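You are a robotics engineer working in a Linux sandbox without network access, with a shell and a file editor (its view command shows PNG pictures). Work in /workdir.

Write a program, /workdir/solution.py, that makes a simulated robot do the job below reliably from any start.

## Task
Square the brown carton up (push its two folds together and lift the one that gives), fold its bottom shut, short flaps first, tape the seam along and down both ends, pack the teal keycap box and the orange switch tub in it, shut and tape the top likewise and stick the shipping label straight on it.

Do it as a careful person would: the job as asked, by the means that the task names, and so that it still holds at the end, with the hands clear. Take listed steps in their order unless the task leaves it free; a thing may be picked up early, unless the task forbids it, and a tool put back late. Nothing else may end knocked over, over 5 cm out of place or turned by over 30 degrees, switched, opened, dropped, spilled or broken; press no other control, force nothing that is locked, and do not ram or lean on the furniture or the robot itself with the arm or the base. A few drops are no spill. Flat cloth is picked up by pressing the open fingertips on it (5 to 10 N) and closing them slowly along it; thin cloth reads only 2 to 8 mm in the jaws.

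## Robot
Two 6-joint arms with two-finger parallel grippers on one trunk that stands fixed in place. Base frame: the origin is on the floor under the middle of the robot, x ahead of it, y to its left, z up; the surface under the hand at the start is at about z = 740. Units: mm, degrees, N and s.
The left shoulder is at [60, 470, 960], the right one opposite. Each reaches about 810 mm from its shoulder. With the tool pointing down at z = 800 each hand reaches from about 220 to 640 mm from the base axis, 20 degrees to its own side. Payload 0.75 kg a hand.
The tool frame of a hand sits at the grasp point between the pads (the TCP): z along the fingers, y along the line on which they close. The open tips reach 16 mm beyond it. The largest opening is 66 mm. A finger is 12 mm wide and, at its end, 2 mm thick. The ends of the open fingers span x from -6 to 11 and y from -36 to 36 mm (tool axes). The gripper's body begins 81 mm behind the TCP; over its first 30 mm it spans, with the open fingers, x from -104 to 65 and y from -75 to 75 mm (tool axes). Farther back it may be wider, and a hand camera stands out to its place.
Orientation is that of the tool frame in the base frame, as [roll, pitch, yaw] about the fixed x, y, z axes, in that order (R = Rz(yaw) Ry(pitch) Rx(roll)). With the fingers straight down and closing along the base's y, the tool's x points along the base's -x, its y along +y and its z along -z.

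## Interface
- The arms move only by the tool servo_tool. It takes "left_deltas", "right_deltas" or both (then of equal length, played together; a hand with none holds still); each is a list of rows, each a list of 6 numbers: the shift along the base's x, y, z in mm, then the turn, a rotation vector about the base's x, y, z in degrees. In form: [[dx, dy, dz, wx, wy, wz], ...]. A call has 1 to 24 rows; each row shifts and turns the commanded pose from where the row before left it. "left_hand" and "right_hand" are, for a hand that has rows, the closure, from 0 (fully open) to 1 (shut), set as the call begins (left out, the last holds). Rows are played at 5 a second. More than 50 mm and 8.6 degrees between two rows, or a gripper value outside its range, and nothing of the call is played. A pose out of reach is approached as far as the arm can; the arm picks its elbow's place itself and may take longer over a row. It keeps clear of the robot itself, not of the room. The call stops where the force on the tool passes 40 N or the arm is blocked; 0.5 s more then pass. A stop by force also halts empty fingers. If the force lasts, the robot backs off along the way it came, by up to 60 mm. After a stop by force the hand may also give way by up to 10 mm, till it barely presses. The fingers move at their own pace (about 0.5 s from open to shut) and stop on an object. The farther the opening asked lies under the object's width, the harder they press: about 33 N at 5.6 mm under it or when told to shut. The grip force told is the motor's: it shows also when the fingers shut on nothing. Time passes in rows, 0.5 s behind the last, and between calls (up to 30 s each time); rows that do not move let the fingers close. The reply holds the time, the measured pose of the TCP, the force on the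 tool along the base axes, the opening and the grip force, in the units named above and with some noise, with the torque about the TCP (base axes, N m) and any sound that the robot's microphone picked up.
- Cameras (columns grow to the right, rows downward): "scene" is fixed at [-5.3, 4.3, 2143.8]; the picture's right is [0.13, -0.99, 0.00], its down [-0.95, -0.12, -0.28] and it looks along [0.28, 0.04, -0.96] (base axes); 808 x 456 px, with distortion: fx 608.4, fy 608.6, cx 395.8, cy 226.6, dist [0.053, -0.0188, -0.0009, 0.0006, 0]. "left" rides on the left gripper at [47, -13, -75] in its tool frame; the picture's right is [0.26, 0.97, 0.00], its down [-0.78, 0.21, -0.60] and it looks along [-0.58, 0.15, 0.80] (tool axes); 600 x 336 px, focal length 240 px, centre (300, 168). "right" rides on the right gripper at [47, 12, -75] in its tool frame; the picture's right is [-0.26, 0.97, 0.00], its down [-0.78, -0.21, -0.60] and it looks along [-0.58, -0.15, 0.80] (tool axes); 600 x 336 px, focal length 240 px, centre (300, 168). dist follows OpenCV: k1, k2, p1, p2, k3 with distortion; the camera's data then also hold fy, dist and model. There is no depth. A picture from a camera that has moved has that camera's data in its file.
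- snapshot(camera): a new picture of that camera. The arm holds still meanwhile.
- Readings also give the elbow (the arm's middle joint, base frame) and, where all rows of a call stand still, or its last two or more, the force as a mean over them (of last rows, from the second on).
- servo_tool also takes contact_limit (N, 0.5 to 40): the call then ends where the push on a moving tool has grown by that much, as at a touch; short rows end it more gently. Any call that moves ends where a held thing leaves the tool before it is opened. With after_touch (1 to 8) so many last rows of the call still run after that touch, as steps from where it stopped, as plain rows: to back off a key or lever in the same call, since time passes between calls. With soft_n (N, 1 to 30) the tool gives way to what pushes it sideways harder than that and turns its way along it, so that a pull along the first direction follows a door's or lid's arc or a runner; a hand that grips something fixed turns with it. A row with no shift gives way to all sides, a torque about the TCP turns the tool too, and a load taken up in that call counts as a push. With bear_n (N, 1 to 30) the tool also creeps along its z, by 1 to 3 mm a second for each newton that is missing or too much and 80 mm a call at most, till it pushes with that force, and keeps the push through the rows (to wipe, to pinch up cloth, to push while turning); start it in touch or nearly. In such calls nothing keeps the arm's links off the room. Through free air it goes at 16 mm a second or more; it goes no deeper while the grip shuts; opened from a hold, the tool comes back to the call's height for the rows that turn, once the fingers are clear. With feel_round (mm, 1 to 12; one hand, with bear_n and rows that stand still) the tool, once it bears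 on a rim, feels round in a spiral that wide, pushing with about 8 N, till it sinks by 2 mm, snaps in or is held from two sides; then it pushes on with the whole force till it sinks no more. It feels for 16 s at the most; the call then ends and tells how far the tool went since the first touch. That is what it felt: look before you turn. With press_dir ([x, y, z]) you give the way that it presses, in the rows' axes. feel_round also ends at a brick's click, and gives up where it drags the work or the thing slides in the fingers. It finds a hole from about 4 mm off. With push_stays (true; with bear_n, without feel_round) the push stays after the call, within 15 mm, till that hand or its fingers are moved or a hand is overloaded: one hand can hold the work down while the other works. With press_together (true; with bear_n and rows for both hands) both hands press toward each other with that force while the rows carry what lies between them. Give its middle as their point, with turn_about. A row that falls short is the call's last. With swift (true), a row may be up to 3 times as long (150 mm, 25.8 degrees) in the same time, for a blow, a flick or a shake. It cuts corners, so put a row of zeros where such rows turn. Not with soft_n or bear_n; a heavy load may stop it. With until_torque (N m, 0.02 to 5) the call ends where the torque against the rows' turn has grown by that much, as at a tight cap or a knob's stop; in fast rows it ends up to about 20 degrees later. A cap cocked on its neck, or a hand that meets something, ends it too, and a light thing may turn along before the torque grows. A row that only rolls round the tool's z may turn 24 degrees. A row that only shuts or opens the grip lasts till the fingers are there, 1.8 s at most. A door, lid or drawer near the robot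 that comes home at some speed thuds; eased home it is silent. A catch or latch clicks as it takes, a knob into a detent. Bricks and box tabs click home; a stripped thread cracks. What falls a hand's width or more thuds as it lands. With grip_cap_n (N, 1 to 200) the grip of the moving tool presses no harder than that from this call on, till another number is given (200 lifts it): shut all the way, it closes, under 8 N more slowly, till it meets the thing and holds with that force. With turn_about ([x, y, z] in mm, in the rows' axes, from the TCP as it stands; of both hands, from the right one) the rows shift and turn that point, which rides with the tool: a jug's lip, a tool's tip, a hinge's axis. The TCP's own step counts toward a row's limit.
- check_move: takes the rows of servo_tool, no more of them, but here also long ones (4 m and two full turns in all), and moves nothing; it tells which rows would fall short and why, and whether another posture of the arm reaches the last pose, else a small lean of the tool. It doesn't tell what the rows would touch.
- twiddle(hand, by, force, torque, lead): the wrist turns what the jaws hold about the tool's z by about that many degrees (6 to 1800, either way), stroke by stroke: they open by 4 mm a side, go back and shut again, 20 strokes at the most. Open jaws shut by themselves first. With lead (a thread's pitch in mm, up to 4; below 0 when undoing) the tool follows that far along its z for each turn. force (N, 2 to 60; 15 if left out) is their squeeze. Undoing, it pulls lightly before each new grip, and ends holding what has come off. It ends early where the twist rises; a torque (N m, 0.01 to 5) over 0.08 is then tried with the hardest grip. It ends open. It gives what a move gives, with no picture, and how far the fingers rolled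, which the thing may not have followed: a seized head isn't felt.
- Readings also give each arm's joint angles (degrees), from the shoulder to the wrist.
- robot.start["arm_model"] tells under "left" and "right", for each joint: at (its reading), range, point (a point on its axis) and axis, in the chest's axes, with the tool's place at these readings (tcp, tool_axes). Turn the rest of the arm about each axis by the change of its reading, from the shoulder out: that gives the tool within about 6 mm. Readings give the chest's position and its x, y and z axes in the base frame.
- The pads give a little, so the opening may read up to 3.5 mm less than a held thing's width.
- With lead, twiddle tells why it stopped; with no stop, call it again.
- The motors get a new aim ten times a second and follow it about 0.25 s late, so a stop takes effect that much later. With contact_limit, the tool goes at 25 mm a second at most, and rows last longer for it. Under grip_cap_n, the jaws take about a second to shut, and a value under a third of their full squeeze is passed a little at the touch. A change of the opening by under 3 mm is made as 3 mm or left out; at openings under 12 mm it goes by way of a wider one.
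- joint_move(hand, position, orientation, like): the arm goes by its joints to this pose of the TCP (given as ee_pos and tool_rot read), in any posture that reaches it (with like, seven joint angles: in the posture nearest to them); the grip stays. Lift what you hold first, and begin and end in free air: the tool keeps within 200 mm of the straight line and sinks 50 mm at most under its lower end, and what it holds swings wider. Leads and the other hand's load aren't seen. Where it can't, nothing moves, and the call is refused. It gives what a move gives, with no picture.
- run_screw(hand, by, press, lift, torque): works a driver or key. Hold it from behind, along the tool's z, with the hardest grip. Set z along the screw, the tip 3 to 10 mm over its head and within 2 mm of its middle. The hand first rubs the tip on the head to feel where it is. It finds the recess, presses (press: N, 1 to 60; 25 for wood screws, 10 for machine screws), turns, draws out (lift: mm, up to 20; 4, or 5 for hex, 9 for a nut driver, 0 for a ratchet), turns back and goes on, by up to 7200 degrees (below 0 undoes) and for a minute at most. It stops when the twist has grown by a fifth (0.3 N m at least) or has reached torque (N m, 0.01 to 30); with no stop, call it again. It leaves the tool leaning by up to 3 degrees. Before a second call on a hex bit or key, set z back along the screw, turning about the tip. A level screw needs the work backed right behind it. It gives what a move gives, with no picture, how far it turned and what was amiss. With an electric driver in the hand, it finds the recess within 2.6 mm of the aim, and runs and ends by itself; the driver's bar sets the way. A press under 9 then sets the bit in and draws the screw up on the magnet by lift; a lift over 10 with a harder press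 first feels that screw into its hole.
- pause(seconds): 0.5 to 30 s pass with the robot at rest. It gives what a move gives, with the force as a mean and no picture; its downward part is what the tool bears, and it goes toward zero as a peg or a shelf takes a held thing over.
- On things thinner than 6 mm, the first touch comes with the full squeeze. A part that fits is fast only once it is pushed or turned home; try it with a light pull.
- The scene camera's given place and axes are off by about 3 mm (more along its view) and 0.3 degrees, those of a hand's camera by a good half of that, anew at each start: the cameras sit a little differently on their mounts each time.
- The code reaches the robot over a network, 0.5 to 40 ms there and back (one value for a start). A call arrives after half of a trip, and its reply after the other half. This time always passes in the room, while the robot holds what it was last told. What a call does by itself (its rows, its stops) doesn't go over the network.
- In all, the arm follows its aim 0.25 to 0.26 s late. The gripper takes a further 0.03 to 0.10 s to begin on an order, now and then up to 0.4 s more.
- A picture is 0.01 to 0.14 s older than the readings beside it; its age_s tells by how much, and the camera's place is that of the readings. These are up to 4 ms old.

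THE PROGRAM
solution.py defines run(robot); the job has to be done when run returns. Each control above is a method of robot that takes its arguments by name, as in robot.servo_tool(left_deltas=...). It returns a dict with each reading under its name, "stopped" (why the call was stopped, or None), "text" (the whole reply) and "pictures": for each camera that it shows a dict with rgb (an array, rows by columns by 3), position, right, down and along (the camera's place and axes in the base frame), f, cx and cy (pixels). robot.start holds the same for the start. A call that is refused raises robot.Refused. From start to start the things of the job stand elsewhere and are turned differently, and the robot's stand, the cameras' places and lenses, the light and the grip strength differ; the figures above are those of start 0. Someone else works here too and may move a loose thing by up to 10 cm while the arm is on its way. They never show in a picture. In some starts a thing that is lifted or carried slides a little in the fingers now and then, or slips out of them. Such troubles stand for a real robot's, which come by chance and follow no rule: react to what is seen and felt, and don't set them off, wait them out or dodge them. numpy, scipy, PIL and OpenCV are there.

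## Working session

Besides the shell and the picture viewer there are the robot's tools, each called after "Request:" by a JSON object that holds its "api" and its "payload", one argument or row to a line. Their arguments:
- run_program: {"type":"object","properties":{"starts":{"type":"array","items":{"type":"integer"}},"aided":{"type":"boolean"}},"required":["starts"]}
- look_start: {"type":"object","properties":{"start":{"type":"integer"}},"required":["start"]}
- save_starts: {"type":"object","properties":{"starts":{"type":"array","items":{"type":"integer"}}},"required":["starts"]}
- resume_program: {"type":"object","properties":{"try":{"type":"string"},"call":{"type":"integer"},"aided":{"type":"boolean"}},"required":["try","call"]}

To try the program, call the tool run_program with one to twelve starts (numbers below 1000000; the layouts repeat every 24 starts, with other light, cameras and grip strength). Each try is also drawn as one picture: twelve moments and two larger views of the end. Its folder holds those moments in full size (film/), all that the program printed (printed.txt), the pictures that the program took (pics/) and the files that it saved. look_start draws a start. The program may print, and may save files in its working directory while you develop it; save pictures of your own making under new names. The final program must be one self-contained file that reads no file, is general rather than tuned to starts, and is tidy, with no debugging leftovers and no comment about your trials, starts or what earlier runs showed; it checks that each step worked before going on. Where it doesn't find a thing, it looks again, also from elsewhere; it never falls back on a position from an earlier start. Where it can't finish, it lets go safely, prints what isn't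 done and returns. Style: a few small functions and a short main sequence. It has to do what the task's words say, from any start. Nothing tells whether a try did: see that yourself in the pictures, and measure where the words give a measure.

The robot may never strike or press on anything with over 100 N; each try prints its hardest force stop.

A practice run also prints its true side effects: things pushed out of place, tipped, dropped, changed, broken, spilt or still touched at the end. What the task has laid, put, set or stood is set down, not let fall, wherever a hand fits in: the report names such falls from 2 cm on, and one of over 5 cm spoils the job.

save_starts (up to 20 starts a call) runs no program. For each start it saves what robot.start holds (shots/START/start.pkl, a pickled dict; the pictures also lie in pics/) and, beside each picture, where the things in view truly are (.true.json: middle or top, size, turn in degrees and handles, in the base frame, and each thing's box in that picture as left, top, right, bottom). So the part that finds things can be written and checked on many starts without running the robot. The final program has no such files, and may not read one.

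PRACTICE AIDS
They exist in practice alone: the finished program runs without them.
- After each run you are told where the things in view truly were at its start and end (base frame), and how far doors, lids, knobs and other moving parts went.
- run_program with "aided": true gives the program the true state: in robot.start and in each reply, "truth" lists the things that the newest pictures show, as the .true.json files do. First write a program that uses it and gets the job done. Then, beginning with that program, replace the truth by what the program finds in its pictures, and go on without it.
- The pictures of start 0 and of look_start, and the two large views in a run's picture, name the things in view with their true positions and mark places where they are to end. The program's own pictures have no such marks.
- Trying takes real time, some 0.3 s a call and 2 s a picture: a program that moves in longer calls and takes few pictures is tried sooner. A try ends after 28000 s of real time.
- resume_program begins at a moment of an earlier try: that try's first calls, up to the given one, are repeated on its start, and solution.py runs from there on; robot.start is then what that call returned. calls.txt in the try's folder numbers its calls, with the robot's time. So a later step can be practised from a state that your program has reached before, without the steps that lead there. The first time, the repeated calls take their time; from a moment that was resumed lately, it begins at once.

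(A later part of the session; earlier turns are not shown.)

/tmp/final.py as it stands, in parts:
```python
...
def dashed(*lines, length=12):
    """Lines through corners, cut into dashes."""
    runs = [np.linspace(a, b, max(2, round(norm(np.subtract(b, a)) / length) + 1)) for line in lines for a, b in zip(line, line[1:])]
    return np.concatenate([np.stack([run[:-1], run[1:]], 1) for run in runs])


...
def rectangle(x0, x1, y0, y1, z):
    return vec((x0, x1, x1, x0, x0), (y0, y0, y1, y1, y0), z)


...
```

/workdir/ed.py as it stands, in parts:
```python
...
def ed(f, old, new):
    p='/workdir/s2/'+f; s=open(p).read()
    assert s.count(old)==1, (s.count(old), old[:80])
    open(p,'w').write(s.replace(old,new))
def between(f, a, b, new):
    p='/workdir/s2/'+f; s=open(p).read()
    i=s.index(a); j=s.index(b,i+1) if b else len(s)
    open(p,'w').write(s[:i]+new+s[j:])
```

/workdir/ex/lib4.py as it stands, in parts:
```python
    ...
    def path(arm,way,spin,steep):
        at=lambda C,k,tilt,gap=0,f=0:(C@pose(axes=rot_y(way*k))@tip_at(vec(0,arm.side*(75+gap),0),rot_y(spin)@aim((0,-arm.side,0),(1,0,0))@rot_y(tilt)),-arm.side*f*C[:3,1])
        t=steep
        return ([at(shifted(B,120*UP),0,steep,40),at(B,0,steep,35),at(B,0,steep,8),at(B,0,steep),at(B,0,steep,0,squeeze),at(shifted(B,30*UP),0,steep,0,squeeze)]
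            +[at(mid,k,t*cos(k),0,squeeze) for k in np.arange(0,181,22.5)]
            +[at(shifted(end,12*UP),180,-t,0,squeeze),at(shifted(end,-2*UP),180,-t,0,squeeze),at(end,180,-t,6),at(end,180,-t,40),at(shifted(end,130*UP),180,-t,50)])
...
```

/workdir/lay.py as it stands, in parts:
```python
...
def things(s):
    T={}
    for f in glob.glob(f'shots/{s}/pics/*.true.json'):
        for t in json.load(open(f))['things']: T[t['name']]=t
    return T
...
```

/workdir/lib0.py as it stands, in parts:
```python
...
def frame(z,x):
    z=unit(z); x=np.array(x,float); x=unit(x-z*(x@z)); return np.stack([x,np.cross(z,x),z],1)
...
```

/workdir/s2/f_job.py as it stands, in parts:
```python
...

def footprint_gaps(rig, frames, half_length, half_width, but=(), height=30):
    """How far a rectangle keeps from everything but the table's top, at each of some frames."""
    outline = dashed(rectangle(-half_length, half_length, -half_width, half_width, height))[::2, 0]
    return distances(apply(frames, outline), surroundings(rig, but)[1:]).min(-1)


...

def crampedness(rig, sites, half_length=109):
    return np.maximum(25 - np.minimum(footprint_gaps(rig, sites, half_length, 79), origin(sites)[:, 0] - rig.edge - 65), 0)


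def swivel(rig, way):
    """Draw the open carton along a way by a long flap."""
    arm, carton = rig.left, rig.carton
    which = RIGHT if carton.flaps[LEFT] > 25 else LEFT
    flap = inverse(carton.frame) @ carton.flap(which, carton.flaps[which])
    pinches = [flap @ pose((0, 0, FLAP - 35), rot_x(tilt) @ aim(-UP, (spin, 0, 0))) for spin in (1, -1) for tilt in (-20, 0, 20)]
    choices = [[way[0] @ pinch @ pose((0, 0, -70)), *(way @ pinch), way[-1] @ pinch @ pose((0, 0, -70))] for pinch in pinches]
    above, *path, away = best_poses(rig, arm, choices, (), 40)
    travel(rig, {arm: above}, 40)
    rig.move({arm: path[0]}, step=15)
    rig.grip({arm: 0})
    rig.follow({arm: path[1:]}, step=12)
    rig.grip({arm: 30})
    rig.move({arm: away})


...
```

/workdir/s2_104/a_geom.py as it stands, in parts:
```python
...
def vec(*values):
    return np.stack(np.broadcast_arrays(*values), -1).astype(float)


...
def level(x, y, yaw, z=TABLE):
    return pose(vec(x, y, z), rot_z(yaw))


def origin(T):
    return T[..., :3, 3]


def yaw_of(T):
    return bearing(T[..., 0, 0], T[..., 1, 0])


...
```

```bash
cd /workdir; sed -n 1,400p s2/g_tape.py
```

```text
# ---------------------------------------------------------------- taping

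def gun_grasp(slant):
    """The left hand on the tape gun's handle. Fingers that lie slantwise across it are not pried apart so easily."""
    return pose((-38, -17, 15), rot_y(-slant) @ aim(-UP, (0, -1, 0))) @ pose((0, 0, -9))


ROLLER, NOSE, SLANT = vec(142, -51, 30), vec(148, 0, 0), 44
FIRST_GRASP, GUN_GRASP = gun_grasp(0), gun_grasp(SLANT)
GUN_SHAPE = ([(35 + 40 * cos(a), 8 + 40 * sin(a), z, 15) for a in range(0, 360, 36) for z in (14, 44)]
             + [(x, -18, 29, 18) for x in (-140, -110, -80)] + [(142, -51, z, 13) for z in (12, 46)])

# For each way that a fallen gun may lie: where it can be held, and how it is led from there until it lies right.
HANDLES = {GUN: vec((-70, -120), -18, 32), ON_EDGE: vec((25, -25), 0, 32), OVERTURNED: vec((-32, -36), 0, 29)}
RIGHTING = {GUN: np.eye(4)[None], ON_EDGE: tip_at(vec(0, -25, 0), rot_x(vec(0, 25, 50)), vec(0, -25, 0)),
            OVERTURNED: pose(vec((0, 0, 75, 145, 220, 220), 0, (280, 247, 244, 222, 176, 0)))}

NEAR_END, FAR_END = (-1, 1), (1, 56)  # the end walls: which side they are on, and how the gun leans there
LEG = 44  # how far the roller goes down them

# Between the end walls: where the roller is (x, z), how the gun leans, and how hard it presses down.
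ONTO_THE_TOP = [(-126, 2, -4, 0), (-126, 26, -4, 0), (-94, 26, -4, 0), (-92, 10, -4, 9)]
ALONG_THE_TOP = [(-75, 9, 0, 12), (-25, 10, 9, 17), (40, 10, 10, 17), (85, 10, 11, 17)]
OFF_THE_TOP = [(100, 10, 22, 13), (112, 12, 42, 3), (133, 4, 56, 0), (133, -19, 56, 0)]


def gun_pose(x, z, lean):
    """The hanging gun in the frame of the carton's top, with its roller at x and z."""
    return tip_at(vec(x, 0, z), aim((0, 1, 0), (-cos(lean), 0, sin(lean))), ROLLER)


WAITING = shifted(gun_pose(-145, 35, -4), (0, 90, 0))
STROKE = np.array([WAITING, *(gun_pose(*at) for at in ((-146, 24, -11), (-125, -50, -14), (40, 12, 8), (130, 0, 66),
                                                       (130, -50, 66), (150, -50, 35), (155, 30, 10)))])
DRAGGED = pose((3, -5, 0), rot_z(4))  # how far the carton may go along as its long flaps are pressed shut


def holding_choices(arm):
    """Ways for the open right hand to press both long flaps shut, clear of the gun at the near end.

    The fingers come down well across the seam, so that neither gets in between the flaps, and only then turn."""
    x, tilt, way = combinations((35, 50, 65), (37, 44), (38, 44))
    poses = np.stack([tip_at(vec(x, 0, up), rot_z(np.minimum(way, most)) @ rot_y(180 - tilt))
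                      for up, most in ((65, 24), (26, 24), (16, 90), (0, 90), (65, 90))], 1)
    gun = gun_pose(-85, 15, -4)
    return poses[hand_gaps(arm, poses[:, -2:], [block(gun, (-153, -60, 0), (150, 60, 58))] + hand_blocks(gun @ GUN_GRASP, 22), OPEN) > 8]


def holding_margins(rig, tops):
    """The margins of these ways on some tops. The robot stops where the right forearm comes near the hand with the gun."""
    poses = tops[:, None, None] @ holding_choices(rig.right)
    elbow, wrist, _ = chain(-1, joints(-1, poses[:, :, -2:]))
    forearm = apply(inverse(tops @ DRAGGED)[:, None], np.linspace(elbow, wrist, 8))
    other_hand = [part for at in ((-120, -55, 0), (-120, -15, 0), (-90, 20, -4)) for part in hand_blocks(gun_pose(*at) @ GUN_GRASP, OPEN)]
    return np.minimum(margins(rig, rig.right, poses, opening=OPEN), distances(forearm, other_hand).min((0, 3)) - 66)


def taping_scores(rig, sites):
    top = rig.carton.top
    stroke = raised(np.r_[STROKE, DRAGGED @ STROKE[1:3]], top)[None] @ GUN_GRASP
    needs = [reaching(rig, rig.left, stroke, held=in_tool(GUN_GRASP, GUN_SHAPE), opening=22),
             lambda sites: holding_margins(rig, raised(sites, top))]
    return site_scores(sites, needs, crampedness(rig, sites) + remoteness(sites, 385, 60, 42, 6))


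def elbow_room(rig):
    """A point of the table round which the gun can be turned."""
    return vec(rig.edge / 2 + 290, 415, TABLE)


def rising_way(rig, grip, grasp=GUN_GRASP):
    """From a grip on the lying gun: poses in which it turns slantwise in the fingers, and those in which it swings upright.

    The gun's nose stays on the table until it nearly hangs."""
    shares = np.linspace(0, 1, 7)
    tipped = grip @ inverse(FIRST_GRASP) @ tip_at(NOSE, rot_y(SLANT * shares), NOSE)
    slanting = tipped @ stepped(FIRST_GRASP, difference(FIRST_GRASP, grasp) * shares[:, None])
    way = -np.sign(joints(1, grip)[5])
    end = vec(*elbow_room(rig)[:2] - (0, 10 * way), 125 * way - 8, 65)
    x, y, yaw, tilt = np.linspace((*origin(tipped[-1])[:2], end[2] + wrap(yaw_of(tipped[0]) - end[2]), SLANT), end, 9)[1:].T
    swinging = pose(vec(x, y, TABLE + NOSE[0] * sin(tilt) - 2), rot_z(yaw) @ rot_y(tilt)) @ grasp
    return list(slanting), [*swinging, pose((*end[:2], TABLE + 185), rot_z(end[2]) @ rot_y(75)) @ grasp]


def hold_gun(rig, grasp):
    rig.gun_grasp = grasp
    rig.left.hold(in_tool(grasp, GUN_SHAPE), 4.0, apply(inverse(grasp), (20, 0, 28)), apply(inverse(grasp), ROLLER))


def gun_grip(arm, place):
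    """The hand on the lying gun, twisted as little as the wrist allows."""
    twists = np.arange(-14, 15, 2)
    choices = place @ pose(origin(FIRST_GRASP), rot_z(twists) @ FIRST_GRASP[:3, :3])
    return choices[(np.abs(twists) + 99 * (arm.room(arm.joints(choices)) < 6)).argmin()]


def raise_gun(rig):
    arm = rig.left
    grip, = approach(rig, arm, GUN, lambda place: [gun_grip(arm, place)], 50)
    take_hold(rig, arm, GUN, grip)
    hold_gun(rig, GUN_GRASP)
    del rig.places[GUN]
    slanting, swinging = rising_way(rig, grip)
    rig.follow({arm: slanting}, step=10, grip_cap_n=6)
    rig.move({arm: arm.target}, grip_cap_n=200)
    rig.follow({arm: swinging}, step=20, turn=5, batch=12)
    check_grip(arm, GUN)


def lower_gun(rig):
    arm, way = rig.left, np.concatenate(rising_way(rig, gun_grip(rig.left, rig.gun_home), rig.gun_grasp))[::-1]
    misses = [norm(difference(arm.pose, T) * (1, 1, 1, 3, 3, 3)) for T in way]
    if min(misses) > 90:
        travel(rig, {arm: way[0]})
    rig.follow({arm: list(way[np.argmin(misses) * (min(misses) <= 90):])}, step=15, turn=4, batch=12, grip_cap_n=200)
    let_go(rig, arm, 50)


def gun_can_rise(rig):
    arm = rig.left
    q = arm.joints(np.concatenate(rising_way(rig, gun_grip(arm, rig.places[GUN]))))
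    spheres = np.r_[hand_spheres(arm, 50), in_tool(GUN_GRASP, GUN_SHAPE)]
    log('can rise', arm.room(q).min().round(), gaps(arm, q, spheres, surroundings(rig, [GUN])[1:] + rig.carton.blocks()).round())  # DEV
    return arm.room(q).min() > 0 and gaps(arm, q, spheres, surroundings(rig, [GUN])[1:] + rig.carton.blocks()).min() > -5


def tug_gun(rig, name):
    """Draw the stray gun by its handle to where there is room, and lay it the right way up."""
    arm = rig.left
    point, lean, tilt, spin = combinations((0, 1), (0, -18, 18, -32, 32), (0, -20, 20, -40, 40), (0, 180))
    grasps = pose(HANDLES[name][point], rot_x(lean) @ rot_y(180 + tilt) @ rot_z(spin))

    def plan(place):
        drawn = shifted(place, (elbow_room(rig) - apply(place, HANDLES[name][1] + (95, 0, 0))) * (1, 1, 0))
        choices = np.insert(np.array([place, *(drawn @ RIGHTING[name])]) @ grasps[:, None], 1, place @ grasps @ HOVER, 1)
        around = rig.carton.blocks() + [block(place, *box) for box in THINGS[name].boxes[1:]]
        return best_poses(rig, arm, choices, [around] * 2, 56, [name], cost=np.abs(lean) / 3 + np.abs(tilt) / 10)

    pick, _, *way = approach(rig, arm, name, plan, 56)
    take_hold(rig, arm, name, pick)
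    del rig.places[name]
    rig.follow({arm: way}, step=12, turn=4, batch=12, grip_cap_n=10 if name == OVERTURNED else 200)
    withdraw(rig)


def fetch_gun(rig):
    """Lift the gun until it hangs, from wherever it is."""
    for _ in range(4):
        name = seek(rig, GUN)
        if name == GUN and gun_can_rise(rig):
            return raise_gun(rig)
        tug_gun(rig, name)
    raise Failed("the tape gun lies where it cannot be lifted")


def put_gun_back(rig):
    """Lay the tape gun where it was at first. If it has slipped out of the fingers, fetch it."""
    park(rig, rig.right)
    for _ in range(3):
        if len(rig.left.held):
            lower_gun(rig)
        if seek(rig, GUN) == GUN and norm(difference(rig.gun_home, rig.places[GUN]) * (1, 1, 1, 2, 2, 2)) < 40:
            return
        fetch_gun(rig)
    raise Failed("the tape gun does not go back to its place")


def fit_gun(hand_pose, views):
    """The hand's pose on the gun, which may have slid and turned in the fingers, and how well that fits the views."""
    def grasps(p):
        return pose(origin(GUN_GRASP) + p[..., 3:], rot_y(-p[..., 0]) @ rot_x(p[..., 1]) @ rot_z(p[..., 2]) @ GUN_GRASP[:3, :3])

    def model(p):
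        return placed(hand_pose @ inverse(grasps(p)), dashed(*GUN_UNDERSIDE)), None

    fits = [fit(views, model, (turn, 0, 0, 0, 0, 0), (12, 5, 4, 12, 8, 12), ((0, 3, 4, 5), range(6))) for turn in (-25, -10, 5)]
    best, quality = max(fits, key=lambda found: found[1])
    return grasps(best), quality


def measure_gun(rig):
    """Where the hand is on the hanging gun, as the other hand's camera shows it."""
    arm, frame = rig.left, rig.carton.frame
    travel(rig, {arm: frame @ WAITING @ GUN_GRASP})
    gun, views = arm.pose @ inverse(GUN_GRASP), []
    for ways in (range(140, 161, 5), range(80, 101, 5)):
        views += views_from(rig, {rig.right: vantage(rig, rig.right, apply(gun, (40, 0, 29)), 270, (55, 65, 75), ways)})[1:]
    grasp, quality = fit_gun(arm.pose, views)
    gun_note(rig, grasp, quality)  # DEV
    if quality < 0.2:
        raise Failed("the tape gun does not show in the hand")
    hold_gun(rig, grasp)


def hold_flaps(rig):
    """Press both long flaps shut with the open right hand."""
    arm, carton = rig.right, rig.carton
    above, *landing, T, _ = carton.frame @ holding_choices(arm)[pick_best(arm, holding_margins(rig, carton.frame[None])[0])]
    travel(rig, {arm: above}, OPEN)
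    rig.move({arm: raised(above, -10)})
    rig.settle(arm)
    rig.follow({arm: [(down, -3 * UP) for down in landing]}, step=6, turn=4)
    rig.move({arm: (T, -24 * UP)}, step=6, grips={arm: 60})
    views = [View(rig), View(rig, arm), View(rig, rig.left)]
    shut, quality = Carton(carton.frame, carton.top, 0, [90] * 4).fitted(views, 12, 10, 0, 0)
    carton_note(carton, shut, quality, 3)  # DEV
    if quality < 0.08 or abs(origin(arm.pose)[2] - origin(T)[2]) > 10:
        raise Failed("the long flaps do not press shut")
    lengthwise = apply(inverse(carton.frame), origin(shut.frame))[0]  # the hands hide the ends, so this shows poorly
    carton.frame = shut.frame @ pose((-np.clip(0.8 * lengthwise, -10, 10), 0, 0))
    return T


def press(rig, arm, points, obstacles, force, tilts=(10, 20, 30, 40)):
    """Press on some points in turn with the shut fingertips, and stay on the last."""
    axes = best_axes(rig, arm, lambda axes: [tip_at(point + up * UP, axes) for up in (0, 40) for point in points[::3]],
                     [obstacles] * 2 * len(points[::3]), tilts)
    travel(rig, {arm: tip_at(points[0] + 40 * UP, axes)}, 0)
    for point in points:
        rig.follow({arm: [raised(arm.target, 15)] * (point is not points[0]) + [tip_at(point + 12 * UP, axes)]})
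        rig.move({arm: (tip_at(point, axes), -force * UP)}, step=6)


class Roller:
    """Leads the roller of the gun in the left hand over the carton. Tape only sticks where it presses with some 5 N.

    Pushing on an end wall pries the gun askew in the fingers. Their opening tells how far, and the hand makes up for it."""

    def __init__(self, rig):
        self.rig, self.snug, self.shift = rig, rig.left.opening, 0

    def grasp(self, side):
        pried = side * np.interp(self.rig.left.opening - self.snug, (0.1, 0.5, 1.2, 2.4, 4), (0, 3.5, 6.5, 9, 11))
        return pose(origin(self.rig.gun_grasp), rot_z(pried) @ self.rig.gun_grasp[:3, :3])

    def place(self, side=0):
        return apply(inverse(self.rig.carton.frame) @ self.rig.left.pose @ inverse(self.grasp(side)), ROLLER) - (self.shift, 0, 0)

    def lead(self, x, z, lean, down=0, onward=0, step=6, side=0):
        """Go to a place and push down and along the seam. Returns where the roller has come to."""
        rig = self.rig
        rig.heard = ""
        rig.move({rig.left: pushing(rig.carton.frame, gun_pose(x + self.shift, z, lean) @ self.grasp(side), onward, 0, -down)}, step=step)
        tape_note(rig, self.grasp(side), (round(x), z, lean, down, float(onward), rig.heard))  # DEV
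        return self.place(side)

    def press_wall(self, side, lean, z, push):
        """Roll along an end wall. Returns what was heard."""
        self.lead(side * np.clip(side * self.place(side)[0], 110, 128), z, lean, onward=-side * push, side=side)
        return self.rig.heard

    def catch(self, end, heights):
        """Rub on an end wall, harder and harder, until tape is heard to come off the roll. Returns a push that will do."""
        for _ in range(3):
            before = self.place(end[0])[0]
            if "rip" in self.press_wall(*end, heights[0], 4):
                return 5.5
            if abs(self.place(end[0])[0] - before) < 2:
                break
        for push in (4, 5, 6, 7):
            if any("rip" in self.press_wall(*end, z, push) for z in heights):
                return max(push + 0.5, 5.5)
        raise Failed("the tape does not catch on the carton")


def tape_near_end(roller):
    roller.lead(-140, 20, -4, step=15)
    if roller.lead(-130, -LEG, -4, step=15)[2] > 15 - LEG:
        raise Failed("the tape gun does not get down beside the carton")
    push = roller.catch(NEAR_END, (-LEG, 18 - LEG))
    for z in (-LEG, -28, -14):
        roller.press_wall(*NEAR_END, z, push)
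    roller.shift = np.clip(roller.place(-1)[0] + 119, 0, 12)
    roller.press_wall(*NEAR_END, -2, push)
    if [roller.lead(*station) for station in ONTO_THE_TOP][-1][2] < 5:
        raise Failed("the tape gun does not get onto the carton")


def tape_far_end(roller):
    for station in OFF_THE_TOP:
        roller.lead(*station)
    push = roller.catch(FAR_END, (-19, -31))
    for z in (-38, -4 - LEG):
        roller.press_wall(*FAR_END, z, push)
    for lean in (44, 36, 30, 24):
        if "snap" in roller.press_wall(FAR_END[0], lean, -4 - LEG, 4) and lean < 40:
            break
    roller.lead(150, -LEG, 35, step=10)
    roller.lead(155, 30, 10, step=10)


def run_tape(rig):
    """Lay tape up the near end, along the seam and down the far end, and cut it."""
    (left, right), carton, roller = rig.arms, rig.carton, Roller(rig)
    held = hold_flaps(rig)
    tape_near_end(roller)
    rig.move({right: raised(held, 60)}, step=12)
    park(rig, right)
    for station in ALONG_THE_TOP:
        if abs(roller.lead(*station, onward=1, step=10)[2] - 11) > 11:
            raise Failed("the tape gun runs off the seam")
    carton.flaps[:] = 90
    press(rig, right, [apply(carton.frame, (-50, -45, 0))], carton.blocks(range(4)) + arm_blocks(left), 20, (20, 30, 40, 45))
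    tape_far_end(roller)
    rig.move({right: raised(right.pose, 60)})


def tape_contrast(views, carton):
    """For places up the near end, along the seam and down the far end: how much redder they are than the card beside them."""
    x, z = vec(-109, -109, *range(-90, 91, 20), 109, 109), vec(-27, -14, *[0] * 10, -14, -27)
    points = apply(carton.frame, vec(x[:, None], vec(-10, 10, -58, -48, 48, 58), z[:, None] - 1))
    normals, redder, seen = vec(np.sign(x) * (z < 0), 0, z == 0) @ carton.frame[:3, :3].T, 0, 0
    for view in views:
        facing = np.maximum((unit(origin(view.pose) - points[:, 0]) * normals).sum(1) - 0.25, 0) * view.sample(view.free, points).min(1)
        red, _, blue = np.moveaxis(np.log(view.sample(cv2.blur(view.rgb, (3, 3)), points) + 1.0), -1, 0)
        redder, seen = redder + facing * ((red - blue)[:, :2].min(1) - np.median((red - blue)[:, 2:], 1)), seen + facing
    log('tape', np.int32(100 * redder / (seen + 1e-9)), np.round(seen[[0, 1, 6, -2, -1]], 1))  # DEV
    return redder / (seen + 1e-9)


def check_tape(rig):
    """Look at both ends, and from further sides if need be: a gleam can hide the tape."""
    frame, contrast = rig.carton.frame, 0
    for ways in ((25, 35, 45), (60, 70), (-10, 0, 10)):
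        views = views_from(rig, {arm: vantage(rig, arm, apply(frame, (80 * arm.side, 0, -20)), 350, (45, 55),
                                              yaw_of(frame) + 90 + 90 * arm.side + vec(*ways)) for arm in rig.arms})
        rig.carton = rig.carton.sought(views) or rig.carton
        contrast = np.maximum(contrast, tape_contrast(views, rig.carton))
        if contrast.min() > 0.1:
            return
    raise Failed("the tape does not cover the seam and both ends")


def tape_seam(rig):
    fold_long_flaps(rig)
    bring(rig, slide_shut, taping_scores, range(34, 55, 4))
    park(rig, rig.right)
    try:
        fetch_gun(rig)
        measure_gun(rig)
        run_tape(rig)
    except Failed:
        withdraw(rig)
        raise
    finally:
        with contextlib.suppress(Failed):
            persist(rig, put_gun_back, look=False)
        unload(rig)
    check_tape(rig)


# ---------------------------------------------------------------- turning the carton over and packing it

TURNS = np.r_[[0] * 4, np.linspace(0, 180, 9), 180, 180]
TURNING_WAY = pose(vec(0, 0, np.r_[108, 138, 155, 170, [175] * 9, 74, 60]), rot_y(-TURNS))  # frames of the carton's middle


def side_pose(side, gap, spin, tilt):
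    """An open hand against a long wall, in a frame in the middle of the carton."""
    return tip_at(vec(0, side * (75 + gap), 0), rot_y(spin) @ aim((0, -side, 0), (1, 0, 0)) @ rot_y(tilt))


def turning_choices(side):
    spin, tilt = combinations(range(0, 360, 15), (-12, 12))
    stations = [(0, 40, 120), (0, 40, 0), *((i, 0, 0) for i in range(0, len(TURNS), 2)), (-1, 40, 0), (-1, 40, 120)]
    return np.stack([raised(TURNING_WAY[i], up) @ side_pose(side, gap, spin, tilt * cos(TURNS[i])) for i, gap, up in stations], 1), spin, tilt


def turning_scores(rig, sites):
    needs = [reaching(rig, arm, turning_choices(arm.side)[0], opening=OPEN) for arm in rig.arms]
    return site_scores(sites, needs, crampedness(rig, sites, 120) + remoteness(sites, 385, 30, 8, 3))


def turn_over(rig):
    """Take the upside-down carton between both hands by its long walls and turn it end over end."""
    if rig.carton.top == UPRIGHT:
        return
    bring(rig, slide_shut, turning_scores, range(-10, 21, 5))
    site, holds = raised(rig.carton.frame, -UPSIDE_DOWN), {}
    for arm in rig.arms:
        choices, spins, tilts = turning_choices(arm.side)
        best = best_of(rig, arm, site @ choices, (), OPEN)
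        holds[arm] = spins[best], tilts[best]

    def both(i, gap=0, push=0, up=0):
        return {arm: pushing(site, raised(TURNING_WAY[i], up) @ side_pose(arm.side, gap, spin, tilt * cos(TURNS[i])), 0, -arm.side * push, 0)
                for arm, (spin, tilt) in holds.items()}

    travel(rig, poses_of(both(0, 40, up=120)), OPEN)
    rig.follow(together([both(0, 35), both(0, 8)]))
    rig.follow(together([both(0), both(0, push=11)]), step=5)
    rig.follow(together([both(i, push=11) for i in range(1, len(TURNS) - 1)]), step=15, turn=6, batch=12)
    rig.follow(together([both(-1, push=11), both(-1, 6, up=2)]), step=5)
    rig.follow(together([both(-1, 40, up=2), both(-1, 40, up=120)]), step=15)
    rig.carton = Carton(site, UPRIGHT)
    observe(rig)
```

```bash
cd /workdir; sed -n 400,583p s2/g_tape.py; cat s2/h_main.py; grep -n "def surroundings" -A22 s2/c_plan.py
```

```text
def spread_long_flaps(rig):
    for _ in range(3):
        if rig.carton.flaps[[LEFT, RIGHT]].max() < -25:
            return
        push_flaps(rig, [Spreading(rig, rig.left, LEFT), Spreading(rig, rig.right, RIGHT)])
        observe(rig)
    raise Failed("the long flaps do not stay spread")


def shows_in_carton(rig, thing):
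    views = observe(rig)
    inside = apply(rig.carton.frame, grid((-95, -68), (95, 68), THINGS[thing].patches[0][0, 2] + 5 - UPRIGHT, 4))
    log('inside', thing, [16 * np.sum(votes(rig, views, [c], inside) > 0.3) for c in ('teal', 'orange')])  # DEV
    return np.sum(votes(rig, views, THINGS[thing].colours[:1], inside) > 0.3) > 10


def pack(rig, thing):
    if not last_seen(rig, thing) and shows_in_carton(rig, thing):
        return
    name, floor = last_seen(rig, thing) or seek(rig, thing), raised(rig.carton.frame, 10 - UPRIGHT)
    if thing == KEYCAPS:
        y, goals = -24, [pose((x, 0, 3), rot_x(-8) @ rot_z(turn)) for x in (-20, 0, 20) for turn in (0, 180)]
    else:
        y, goals = 38, [pose((x, 0, 0), rot_z(turn)) for x in (-25, 0, 25) for turn in range(0, 360, 15)]
    carry(rig, rig.right, name, floor @ shifted(np.array(goals), (0, y, 0)), 120 * UP - y * floor[:3, 1], spare=10)
    del rig.places[name]
    if not shows_in_carton(rig, thing):
        raise Failed(f"the {thing} does not show in the carton")


# ---------------------------------------------------------------- the label

PARCEL = block(np.eye(4), (-109, -79, -UPRIGHT), (109, 79, 0))
HELD_END = vec(-36, 0, 0)  # in the label's frame; this end hangs over the feeder's edge
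LABEL_OUTLINE = dashed(vec((-25, 50, 50, -25), (-38, -38, 38, 38), 0))
LABEL_GOALS = [pose((0, y, 0), rot_z(turn)) for y in (26, -26) for turn in (0, 180)]  # on one long flap, as in the leaflet


def pinches(tilt, droop=0):
    """Choices for the right hand on the label's end."""
    return np.array([tip_at(HELD_END + (0, y, 0), rot_x(droop * (y < 0)) @ rot_z(turn) @ rot_y(tilt) @ aim((1, 0, 0), (0, 0, spin)))
                     for y, turns in ((0, (-20, 0, 20)), (-22, (20, 35, 50))) for turn in turns for spin in (1, -1)])


LABEL_HOLDS = pinches(0, droop=9)  # off the feeder, the label lies along the fingers; held by a corner, it droops


def peeling_choices(rig):
    """For each pinch and some tilts: the hand before the label, on it and with it."""
    on = np.stack([pinches(tilt) for tilt in (25, 30, 35)], 1)
    before = shifted(on, -38 * unit(on[..., :3, 2] * (1, 1, 0.1)))
    return raised(rig.places[LABEL], 75) @ np.stack([before, on, shifted(on, (-32, 0, 80))], 2)


def laying_pose(hold, pitch, angle, up=0, back=0):
    """The hand that holds the label's end at some pitch while the other end lies in its place."""
    return shifted(tip_at(HELD_END, rot_y(pitch), HELD_END) @ hold, (86 - 86 * cos(angle) - back, 0, 86 * sin(angle) + up))


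LAYINGS = list(itertools.product(LABEL_GOALS, (30, 38, 46)))


def laying_margins(rig, tops, holds):
    """For some places of the parcel's top and some holds on the label, the margins of each goal and pitch."""
    stations = (50, 35), (45,), (28,), (10,), (10, 0, 40), (10, 50, 60)
    choices = np.stack([np.stack([goal @ laying_pose(holds, pitch, *at) for at in stations], 1) for goal, pitch in LAYINGS], 1)
    above = hand_gaps(rig.right, choices, [PARCEL], 14)
    awkward = [4 * (origin(goal)[1] < 0) for goal, _ in LAYINGS]  # for the left hand, which pins the label
    return np.minimum(margins(rig, rig.right, tops[:, None, None, None] @ choices, opening=14), 4 * above) - awkward


def peeling_margins(rig, tops):
    choices = peeling_choices(rig)
    beside = hand_gaps(rig.right, inverse(tops)[:, None, None, None] @ choices, [PARCEL], 14)
    return np.minimum(margins(rig, rig.right, choices, opening=14, but=[LABEL]), beside - 6)


def pinch_margins(rig, tops):
    return np.minimum(peeling_margins(rig, tops).max(2), laying_margins(rig, tops, LABEL_HOLDS).max(2))


def labelling_scores(rig, sites):
    here = raised(rig.carton.frame, -UPRIGHT)
    return site_scores(sites, [lambda sites: pinch_margins(rig, raised(sites, UPRIGHT))],
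                       crampedness(rig, sites) + remoteness(sites, *origin(here)[:2], yaw_of(here), 2))


def take_label(rig):
    """Peel the label off its feeder."""
    arm, at, top = rig.right, origin(raised(rig.places[LABEL], 75)), rig.carton.frame[None]
    locate(rig, LABEL, views_from(rig, {arm: vantage(rig, arm, at, 230, (0, 15, 30))}))
    pinch = pick_best(arm, pinch_margins(rig, top)[0])
    before, pinching, peeled = peeling_choices(rig)[pinch, peeling_margins(rig, top)[0, pinch].argmax()]
    travel(rig, {arm: raised(before, 40)}, 22)
    rig.move({arm: before})
    rig.settle(arm)
    rig.move({arm: pinching}, step=6)
    rig.settle(arm)
    rig.grip({arm: 0})
    rig.label_hold = LABEL_HOLDS[pinch]
    arm.hold(in_tool(rig.label_hold, [(x, 0, -10, 35) for x in (0, 30)]))
    rig.move({arm: peeled}, step=6, batch=4)


def measure_label(rig):
    """Where the hand is on the label, which sags and may have turned in the fingers."""
    (left, right), hold = rig.arms, rig.label_hold
    label = right.pose @ inverse(hold)
    views = views_from(rig, {left: vantage(rig, left, origin(label), 260, (25, 35, 45), range(-150, -89, 15))})

    def slips(p):
        return tip_at(HELD_END + vec(p[..., 0], p[..., 1], 0), rot_y(p[..., 2]) @ rot_x(p[..., 3]) @ rot_z(p[..., 4]), HELD_END)

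    fits = [fit(views, lambda p: (placed(label @ slips(p), LABEL_OUTLINE), None), (0, 0, sag, 0, 0), (6, 6, 10, 10, 12), [range(5)])
            for sag in (0, 10, 25)]
    best, quality = max(fits, key=lambda found: found[1])
    log('label in hand', best, round(quality, 2))  # DEV
    if quality < 0.2:
        right.hold()
        raise Failed("the label does not show in the fingers")
    rolls = vec(0, 4, -4, 8, -8, 12)  # laying it a little aslant is better than not reaching
    holds = inverse(slips(best * (1, 1, 0, 1, 1) + vec(0, 0, 0, rolls, 0))) @ hold
    scores = laying_margins(rig, rig.carton.frame[None], holds)[0].max(1)
    log('rolls', scores)  # DEV
    rig.label_hold = holds[(np.minimum(scores, 0) - np.abs(rolls)).argmax()]
    return best[2]


def lay_label(rig):
    """Lay the label down from its free end, pin it with the other hand and let go."""
    left, right = rig.arms

    def plan():
        return LAYINGS[pick_best(right, laying_margins(rig, rig.carton.frame[None], rig.label_hold[None])[0, 0])]

    def laying(*at):
        return rig.carton.frame @ goal @ laying_pose(rig.label_hold, pitch, *at)

    goal, pitch = plan()
    hover_over_carton(rig, laying(50, 35))
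    sag = np.clip(measure_label(rig), 0, 20)
    goal, pitch = plan()
    travel(rig, {right: laying(50, 35)})
    touching = pitch + sag
    rig.move({right: laying(touching, 14)})
    rig.settle(right)
    rig.follow({right: [laying(angle, 0, back) for angle, back in zip(np.linspace(touching, 10, 4), range(4))]}, step=5, batch=4)
    held, away = right.target, [laying(10, 0, 40), laying(10, 50, 60)]
    right.hold()
    press(rig, left, [apply(rig.carton.frame @ goal, (28, 0, 0))], rig.carton.blocks(range(4)) + hand_blocks(held), 8)
    rig.grip({right: 12})
    rig.move({right: away[0]}, step=5)
    rig.move({right: away[1]})
    rig.move({left: raised(left.target, 40)})


def label_on_carton(rig):
    """The label's pose on the carton's top; None if it is not there."""
    views, at = observe(rig), origin(rig.carton.frame)
    return find(rig, views, LABEL, at[:2] - 80, at[:2] + 80, at[2] - 77)


def rub_label(rig, label):
    spots = [(0, 0), (-38, 0), (-38, 26), (0, 26), (38, 26), (38, 0), (38, -26), (0, -26), (-38, -26)]
    park(rig, rig.right)
    press(rig, rig.left, [apply(label, (x, y, 77)) for x, y in spots], rig.carton.blocks(range(4)), 8)
    rig.move({rig.left: raised(rig.left.target, 60)})


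def stick_label(rig):
    if not len(rig.right.held) and label_on_carton(rig) is None:
        bring(rig, slide_shut, labelling_scores, range(8, 57, 8))
        take_label(rig)
    if len(rig.right.held):
        lay_label(rig)
    label = label_on_carton(rig)
    if label is None:
        raise Failed("the label is not on the carton")
    rub_label(rig, label)
    skew = wrap(yaw_of(label) - yaw_of(rig.carton.frame), 180)
    log('label', origin(inverse(rig.carton.frame) @ label).round(), round(skew, 1))  # DEV
    if abs(skew) > 6:
        print("Not done as asked: the label sits askew.")


# ---------------------------------------------------------------- the job

def clear_table(rig):
    names = [last_seen(rig, thing) or seek(rig, thing) for thing in (KEYCAPS, TUB)]
    for y, name in sorted((origin(rig.places[name])[1], name) for name in names):
        if y > ASIDE:
            set_aside(rig, name)
    park(rig, rig.right)


def fold_flaps(rig):
    tuck_short_flaps(rig)
    fold_long_flaps(rig)


def fill(rig):
    bring_to_folding(rig)
    spread_long_flaps(rig)
    pack(rig, KEYCAPS)
    pack(rig, TUB)


STEPS = [(survey, "finding the things"), (clear_table, "making room"), (square_up, "squaring the carton up"),
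         (stand_up, "standing it on end"), (fold_flaps, "folding its bottom shut"), (tape_seam, "taping its bottom"),
         (turn_over, "turning it upright"), (fill, "packing it"), (fold_flaps, "folding its top shut"),
         (tape_seam, "taping its top"), (stick_label, "sticking the label on")]


def run(robot):
    rig = Rig(robot)
    for number, (step, _) in enumerate(STEPS):
        try:
            persist(rig, step)
        except Failed as trouble:
            print(f"Stopped because {trouble}. Not done: {', '.join(name for _, name in STEPS[number:])}.")
            break
    for step in (unload, park):
        with contextlib.suppress(Failed):
            persist(rig, step, look=False)
57:def surroundings(rig, but=()):
58-    """The furniture and the things on the table, without the carton."""
59-    things = [block(T, *box) for name, T in rig.places.items() if name not in but for box in THINGS[name].boxes]
60-    return rig.furniture + things
61-
62-
63-def margins(rig, arm, choices, obstacles=(), opening=0, but=(), flipped=False, held=()):
64-    """For lists of tool poses, how clear each keeps of the joints' ends and of the obstacles, less some for strain.
65-
66-    obstacles holds a list of further blocks for each of the first poses of a list."""
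67-    q, spheres = joints(arm.side, choices, flipped), np.r_[hand_spheres(arm, opening), np.reshape(held, (-1, 4))]
68-    weights = np.ones(len(spheres))
69-    weights[:16] = 90 / (16 - spheres[:16, 2])  # a small gap will do near the fingertips
70-    score = np.minimum(3 * arm.room(q).min(-1) - 12, 20)
71-    reached = (score > -7.5) & (np.abs(np.diff(q, axis=-2)) < 120).all((-1, -2))
72-    for i, near in itertools.zip_longest(range(choices.shape[-3]), obstacles, fillvalue=[]):
73-        score[reached] = np.minimum(score[reached], gaps(arm, q[reached, i], spheres, surroundings(rig, but) + near, weights))
74-    return np.where(reached, score - np.abs(np.abs(q[..., 3:]) - vec(0, 60, 0)).max(-2).sum(-1) / 60, -999)
75-
76-
77-def hand_gaps(arm, choices, obstacles, opening):
78-    """For lists of tool poses, how clear the hand itself keeps of some obstacles."""
79-    spheres = hand_spheres(arm, opening)
```

```bash
cd /workdir; grep -n "LABEL" s2/e_see.py; grep -n "class Thing" -A14 s2/e_see.py; sed -n '/^THINGS/,/^}/p' s2/e_see.py | head -50; ./lg.sh 106 78 | grep -n -i -E "site|STAGE|label" | head -40; grep -n "def stepped" -A8 s2/a_geom.py;  grep -n "def difference" -A8 s2/a_geom.py; grep -n "def level" -A6 s2/a_geom.py; cat dall.sh
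```

```text
108:FLAT, KEYCAPS, TUB, GUN, LABEL = "flat carton", "keycap box", "switch tub", "tape gun", "label"
118:    LABEL: Thing(["white"], [rectangle(-50, 50, -38, 38, 75)], [], [rectangle(-26, 92, -60, 60, 75)],
286:    for name in (FLAT, KEYCAPS, TUB, GUN, LABEL):
THINGS = {
    FLAT: Thing(["brown"], [rectangle(-181, 181, -120, 120, 9)], [[(-181, y, 9), (181, y, 9)] for y in (-46, 46)],
                [[(x, y, 9), (x, 2.6 * y, 9)] for x in (-32, -28) for y in (-46, 46)], [((-181, -120, 0), (181, 120, 10))]),
    KEYCAPS: Thing(["teal", "white"], [rectangle(-65, 65, -25, 25, 32)], [rectangle(-65, 65, -25, 25, 0)], [],
                   [((-65, -25, 0), (65, 25, 32))]),
    TUB: Thing(["orange"], [circle(0, 0, 62, 27)], [], [], [((-25, -25, 0), (25, 25, 62))]),
    GUN: Thing(["blue"], [rectangle(-153, -22, -29, -8, 46), circle(35, 8, 55, 37)],
               [circle(35, 8, 55, 54), circle(142, -51, 55, 12)], [],
               [((-153, -32, 0), (0, -5, 46)), ((-20, -46, 0), (90, 63, 58)), ((90, -63, 0), (154, 20, 58))]),
    LABEL: Thing(["white"], [rectangle(-50, 50, -38, 38, 75)], [], [rectangle(-26, 92, -60, 60, 75)],
                 [((-26, -60, 0), (92, 60, 75)), ((-50, -38, 72), (-26, 38, 75))])}

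# A gun that has fallen may stand on its roll or show its underside. Its place is then that of the handle.
GUN_UNDERSIDE = [vec((-37.5, -37.5, 70.5, 148.5, 142, 101, -37.5), (-32.5, 24.5, 24.5, -46.5, -57, -45.5, -32.5), -1),
                 vec((-45, -153, -153, -45), (-29, -29, -8, -8), 12), circle(35, 8, 5, 54)[2:12], circle(35, 8, 4, 37)[2:8]]
ON_EDGE, EDGEWISE = "upended tape gun", pose((94, -29, 49), rot_y(-21) @ rot_x(-90))
OVERTURNED, TURNED_OVER = "overturned tape gun", pose((96, -18.5, 56), rot_x(180))
THINGS[ON_EDGE] = Thing(["blue"], [rectangle(-52, 52, -17, 17, 44)],
                        [apply(EDGEWISE, circle(35, 8, z, radius)) for z, radius in ((5, 54), (55, 54), (55, 37))], [],
                        [((-60, -17, 0), (50, 17, 60)), ((55, -30, 0), (230, 30, 150))])
THINGS[OVERTURNED] = Thing(["blue"], [rectangle(-57, 57, -10.5, 10.5, 44)], [apply(TURNED_OVER, line) for line in GUN_UNDERSIDE],
                           [], [apply(TURNED_OVER, np.array(box)) for box in THINGS[GUN].boxes])

# The keycap box and the tub may fall on their sides.
TOPPLED_KEYCAPS, TOPPLED_TUB = "toppled keycap box", "toppled switch tub"
THINGS[TOPPLED_KEYCAPS] = Thing(["teal"], [rectangle(-65, 65, -16, 16, 50)], [rectangle(-65, 65, -16, 16, 0)], [],
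                                [((-65, -16, 0), (65, 16, 50))])
THINGS[TOPPLED_TUB] = Thing(["orange", "white"], [rectangle(19, 31, -25, 25, 34), rectangle(-31, 19, -25, 25, 34)],
                            [apply(pose((x, 0, 26), rot_y(-90)), circle(0, 0, 0, 26)[[9, 10, 11, 0, 1, 2, 3]]) for x in (-31, 19, 31)], [],
                            [((-31, -27, 0), (31, 27, 54))])
WAYS_TO_LIE = {GUN: (GUN, ON_EDGE, OVERTURNED), KEYCAPS: (KEYCAPS, TOPPLED_KEYCAPS), TUB: (TUB, TOPPLED_TUB)}


def balance(rig, views):
    """Set each camera's gains so that the table shows in its known colour."""
    for name in {view.name for view in views}:
        table = grid((310, -400), (600, 450), TABLE, 8)
        seen = np.concatenate([view.sample(view.rgb, table).reshape(-1, 3) for view in views if view.name == name]).astype(float)
        seen = seen[seen[:, 0] > 1.08 * seen[:, 2]]
        if len(seen) > 200:
            rig.gains[name] = WOOD / np.median(seen[seen.sum(1) >= np.median(seen.sum(1))], 0)


def merit(view, points):
    """How steeply and closely a view shows each of a grid of points, if at all."""
    rays = origin(view.pose) - points
    return view.sample(view.free, points) * view.focal[0] * unit(rays)[..., 2] ** 2 / norm(rays)


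def votes(rig, views, colours, points):
7:find label m0.86 q0.54 [555 68] -11
17:site squaring [363 85] -100 [15, 18, 19, 18, 11, 11] score 9 here -1015
20:site squaring [363 85] -100 [15, 18, 19, 18, 11, 11] score 9 here -1013
23:site squaring [366 84.6] -99 [15, 18, 19, 18, 11, 11] score 9 here 9
33:site folding [356 50] 26 [16] score 9 here -1025
35:site folding [356 50] 26 [16] score 9 here 9
38:site taping [368 65] 42 [18, 10] score 9 here -1004
40:site taping [368 65] 42 [18, 10] score 9 here 9
56:site turning [368 35] 5 [14, 14] score 9 here -63
58:site turning [368 35.3] 7 [14, 14] score 9 here 9
61:site folding [356 50] 26 [15] score 9 here 1
63:site folding [356 50] 26 [15] score 9 here 9
79:site folding [356 50] 26 [15] score 9 here 9
81:site folding [356 50] 26 [15] score 9 here 8
84:site taping [368 80] 46 [8, 8] score 6 here -1004
86:site taping [368 80] 46 [8, 8] score 6 here 5
103:find label m0.06 q0.19 [466 10] -132
104:site labelling [332 110] 40 [10] score 8 here -12
106:site labelling [333.2 110.5] 40 [10] score 10 here 10
107:find label m0.49 q0.11 [659 193] -175
108:find label m0.67 q0.24 [468 -66] -40
110:label in hand [0.8 -4.7 -8.7 4.6 11.2] 0.12
111:TROUBLE stick_label the label does not show in the fingers #744 [('lay_label', 2394), ('measure_label', 2373)]
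114:find label m0.00 q0.25 [332 29] -139
115:site labelling [332 125] 40 [13] score 9 here 4
117:site labelling [332.2 125.7] 40 [13] score 10 here 10
118:find label m0.42 q0.17 [467 -71] -41
120:label in hand [4.6 -6.6 -2.3 9 14.5] 0.14
121:TROUBLE stick_label the label does not show in the fingers #800 [('lay_label', 2394), ('measure_label', 2373)]
124:find label m0.00 q0.16 [313 63] -137
125:site labelling [332.4 125.8] 40 [13] score 10 here 10
126:find label m0.47 q0.16 [469 -69] -40
128:label in hand [-5.4 6 -4.7 4.3 -12.6] 0.2
129:TROUBLE stick_label the label does not show in the fingers #843 [('lay_label', 2394), ('measure_label', 2373)]
132:find label m0.00 q0.20 [329 27] 126
133:site labelling [331.9 125.2] 40 [13] score 10 here 10
134:find label m0.48 q0.18 [469 -66] -43
136:label in hand [-7.5 6.2 -9.2 3.7 -12.4] 0.18
137:TROUBLE stick_label the label does not show in the fingers #888 [('lay_label', 2394), ('measure_label', 2373)]
140:find label m0.00 q0.09 [321 28] 114
129:def stepped(T, row):
130-    return pose(origin(T) + row[..., :3], rot(row[..., 3:]) @ T[:3, :3])
131-
132-
133-def combinations(*ranges):
134-    """Every combination of some values, as one array for each range."""
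135-    return [values.ravel() for values in np.meshgrid(*ranges, indexing="ij")]
136-
137-
124:def difference(a, b):
125-    """The row that leads from pose a to pose b."""
126-    return np.r_[origin(b) - origin(a), Rotation.from_matrix(b[:3, :3] @ a[:3, :3].T).as_rotvec(degrees=True)]
127-
128-
129-def stepped(T, row):
130-    return pose(origin(T) + row[..., :3], rot(row[..., 3:]) @ T[:3, :3])
131-
132-
87:def level(x, y, yaw, z=TABLE):
88-    return pose(vec(x, y, z), rot_z(yaw))
89-
90-
91-def origin(T):
92-    return T[..., :3, 3]
93-
#!/bin/bash
cd /workdir; (python3 dry.py 0 1 2 3 4 5 6 7 8 9 10 > /tmp/d1.txt 2>&1 & python3 dry.py 11 12 13 14 15 16 17 18 19 20 21 22 23 > /tmp/d2.txt 2>&1; wait); cat /tmp/d1.txt /tmp/d2.txt | grep "^start\|calls\|TROUBLE\|route\|Error\|  plan\|site.*score -" | sed -E 's/edge.*//; s/\. +/ /g; s/calls.*cpu [0-9]+//; s/_scores:[0-9]+//; s/:[0-9]{3,4} / /' | tr -s ' ' | tr '\n' ' ' | sed 's/start/\n/g' | cut -c1-${W:-300}
```

```bash
cd /workdir; grep -n "height=" s2/*.py; grep -n "def dashed" -A12 s2/*.py; grep -n "def vec" -A5 s2/a_geom.py; grep -n "def yaw_of" -A4 s2/a_geom.py; cat > /tmp/e1.py <<'E'
import sys; sys.path.insert(0,'/workdir')
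from ed import *
ed('f_job.py', '''def footprint_gaps(rig, frames, half_length, half_width, but=(), height=30):''', '''def footprint_gaps(rig, frames, half_length, half_width, but=(), heights=(30,)):''')
ed('f_job.py', '''    outline = dashed(rectangle(-half_length, half_length, -half_width, half_width, height))[::2, 0]''',
 '''    outline = dashed(*(rectangle(-half_length, half_length, -half_width, half_width, z) for z in heights))[::2, 0]''')
between('f_job.py', 'def crampedness(', 'def swivel(', '''def crampedness(rig, sites, half_length=109):
    """How much room the carton lacks at some sites or on the way there. The label juts out above the other things."""
    here, there = (vec(origin(T)[..., 0], origin(T)[..., 1], yaw_of(T)) for T in (rig.carton.frame[None], sites))
    ways = level(*np.linspace(here, there, 4)[1:].T)
    room = footprint_gaps(rig, ways, half_length, 79, heights=(30, 73)) + (10, 10, 0)
    return np.maximum(25 - np.minimum(room.min(1), origin(sites)[:, 0] - rig.edge - 65), 0)


''')
E
python3 /tmp/e1.py; sed -n '/^def crampedness/,/^def swivel/p' s2/f_job.py; ./mk.sh; time ./dall.sh
```

```text
s2/f_job.py:87:def footprint_gaps(rig, frames, half_length, half_width, but=(), height=30):
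s2/e_see.py:79:def dashed(*lines, length=12):
s2/e_see.py-80-    """Lines through corners, cut into dashes."""
s2/e_see.py-81-    runs = [np.linspace(a, b, max(2, round(norm(np.subtract(b, a)) / length) + 1)) for line in lines for a, b in zip(line, line[1:])]
s2/e_see.py-82-    return np.concatenate([np.stack([run[:-1], run[1:]], 1) for run in runs])
s2/e_see.py-83-
s2/e_see.py-84-
s2/e_see.py-85-def placed(frames, dashes):
s2/e_see.py-86-    return apply(frames, dashes.reshape(-1, 3)).reshape(len(frames), -1, 2, 3)
s2/e_see.py-87-
s2/e_see.py-88-
s2/e_see.py-89-def rectangle(x0, x1, y0, y1, z):
s2/e_see.py-90-    return vec((x0, x1, x1, x0, x0), (y0, y0, y1, y1, y0), z)
s2/e_see.py-91-
25:def vec(*values):
26-    return np.stack(np.broadcast_arrays(*values), -1).astype(float)
27-
28-
29-def norm(v):
30-    return np.linalg.norm(v, axis=-1)
95:def yaw_of(T):
96-    return bearing(T[..., 0, 0], T[..., 1, 0])
97-
98-
99-def inverse(T):
def crampedness(rig, sites, half_length=109):
    """How much room the carton lacks at some sites or on the way there. The label juts out above the other things."""
    here, there = (vec(origin(T)[..., 0], origin(T)[..., 1], yaw_of(T)) for T in (rig.carton.frame[None], sites))
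    ways = level(*np.linspace(here, there, 4)[1:].T)
    room = footprint_gaps(rig, ways, half_length, 79, heights=(30, 73)) + (10, 10, 0)
    return np.maximum(25 - np.minimum(room.min(1), origin(sites)[:, 0] - rig.edge - 65), 0)


def swivel(rig, way):

 0   take_label/r/label:-69 
 1   take_label/r/label:-72 
 2   plan stand_up l -2  take_label/r/label:-69 
 3   take_label/r/label:-66 
 4   plan carry r -1  plan carry r -3  take_label/r/label:-69 
 5   take_label/r/label:-66 
 6   site taping [356 65.] 50 margins [8, 2] score -3 here -1003  plan hold_flaps r 2  take_label/r/label:-69 
 7   take_label/r/label:-69 
 8   plan stand_up l 1  take_label/r/label:-69 
 9   take_label/r/label:-69 
 10   take_label/r/label:-71 
 11   take_label/r/label:-69 
 12   take_label/r/label:-69 
 13   plan stand_up r -2  site turning [332 155.] -10 margins [4, 3] score -3 here -58  site turning [332 155.] -10 margins [4, 3] score -3 here -3  set_down/l/flat carton:-11 carry/r/flat carton:2 push_folds/l/tape gun:-1 stand_up/r/label:-3 take_label/r/label:-72 
 14   take_label/r/label:-71 
 15   plan stand_up l -4  take_label/r/label:-69 
 16   take_label/r/label:-69 
 17   site labelling [386 50.] 42 margins [-1] score -1 here -1  plan take_label r -1  take_label/r/label:-71 
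 18   take_label/r/label:-70 
 19   take_label/r/label:-69 
 20   take_label/r/label:-69 
 21   set_down/l/flat carton:-11 carry/r/flat carton:2 w 
 22   take_label/r/label:-71 hover_over_carton/r/label:-1 
 23   take_label/r/label:-71 
real	5m49.348s
user	10m44.388s
sys	0m3.823s
```

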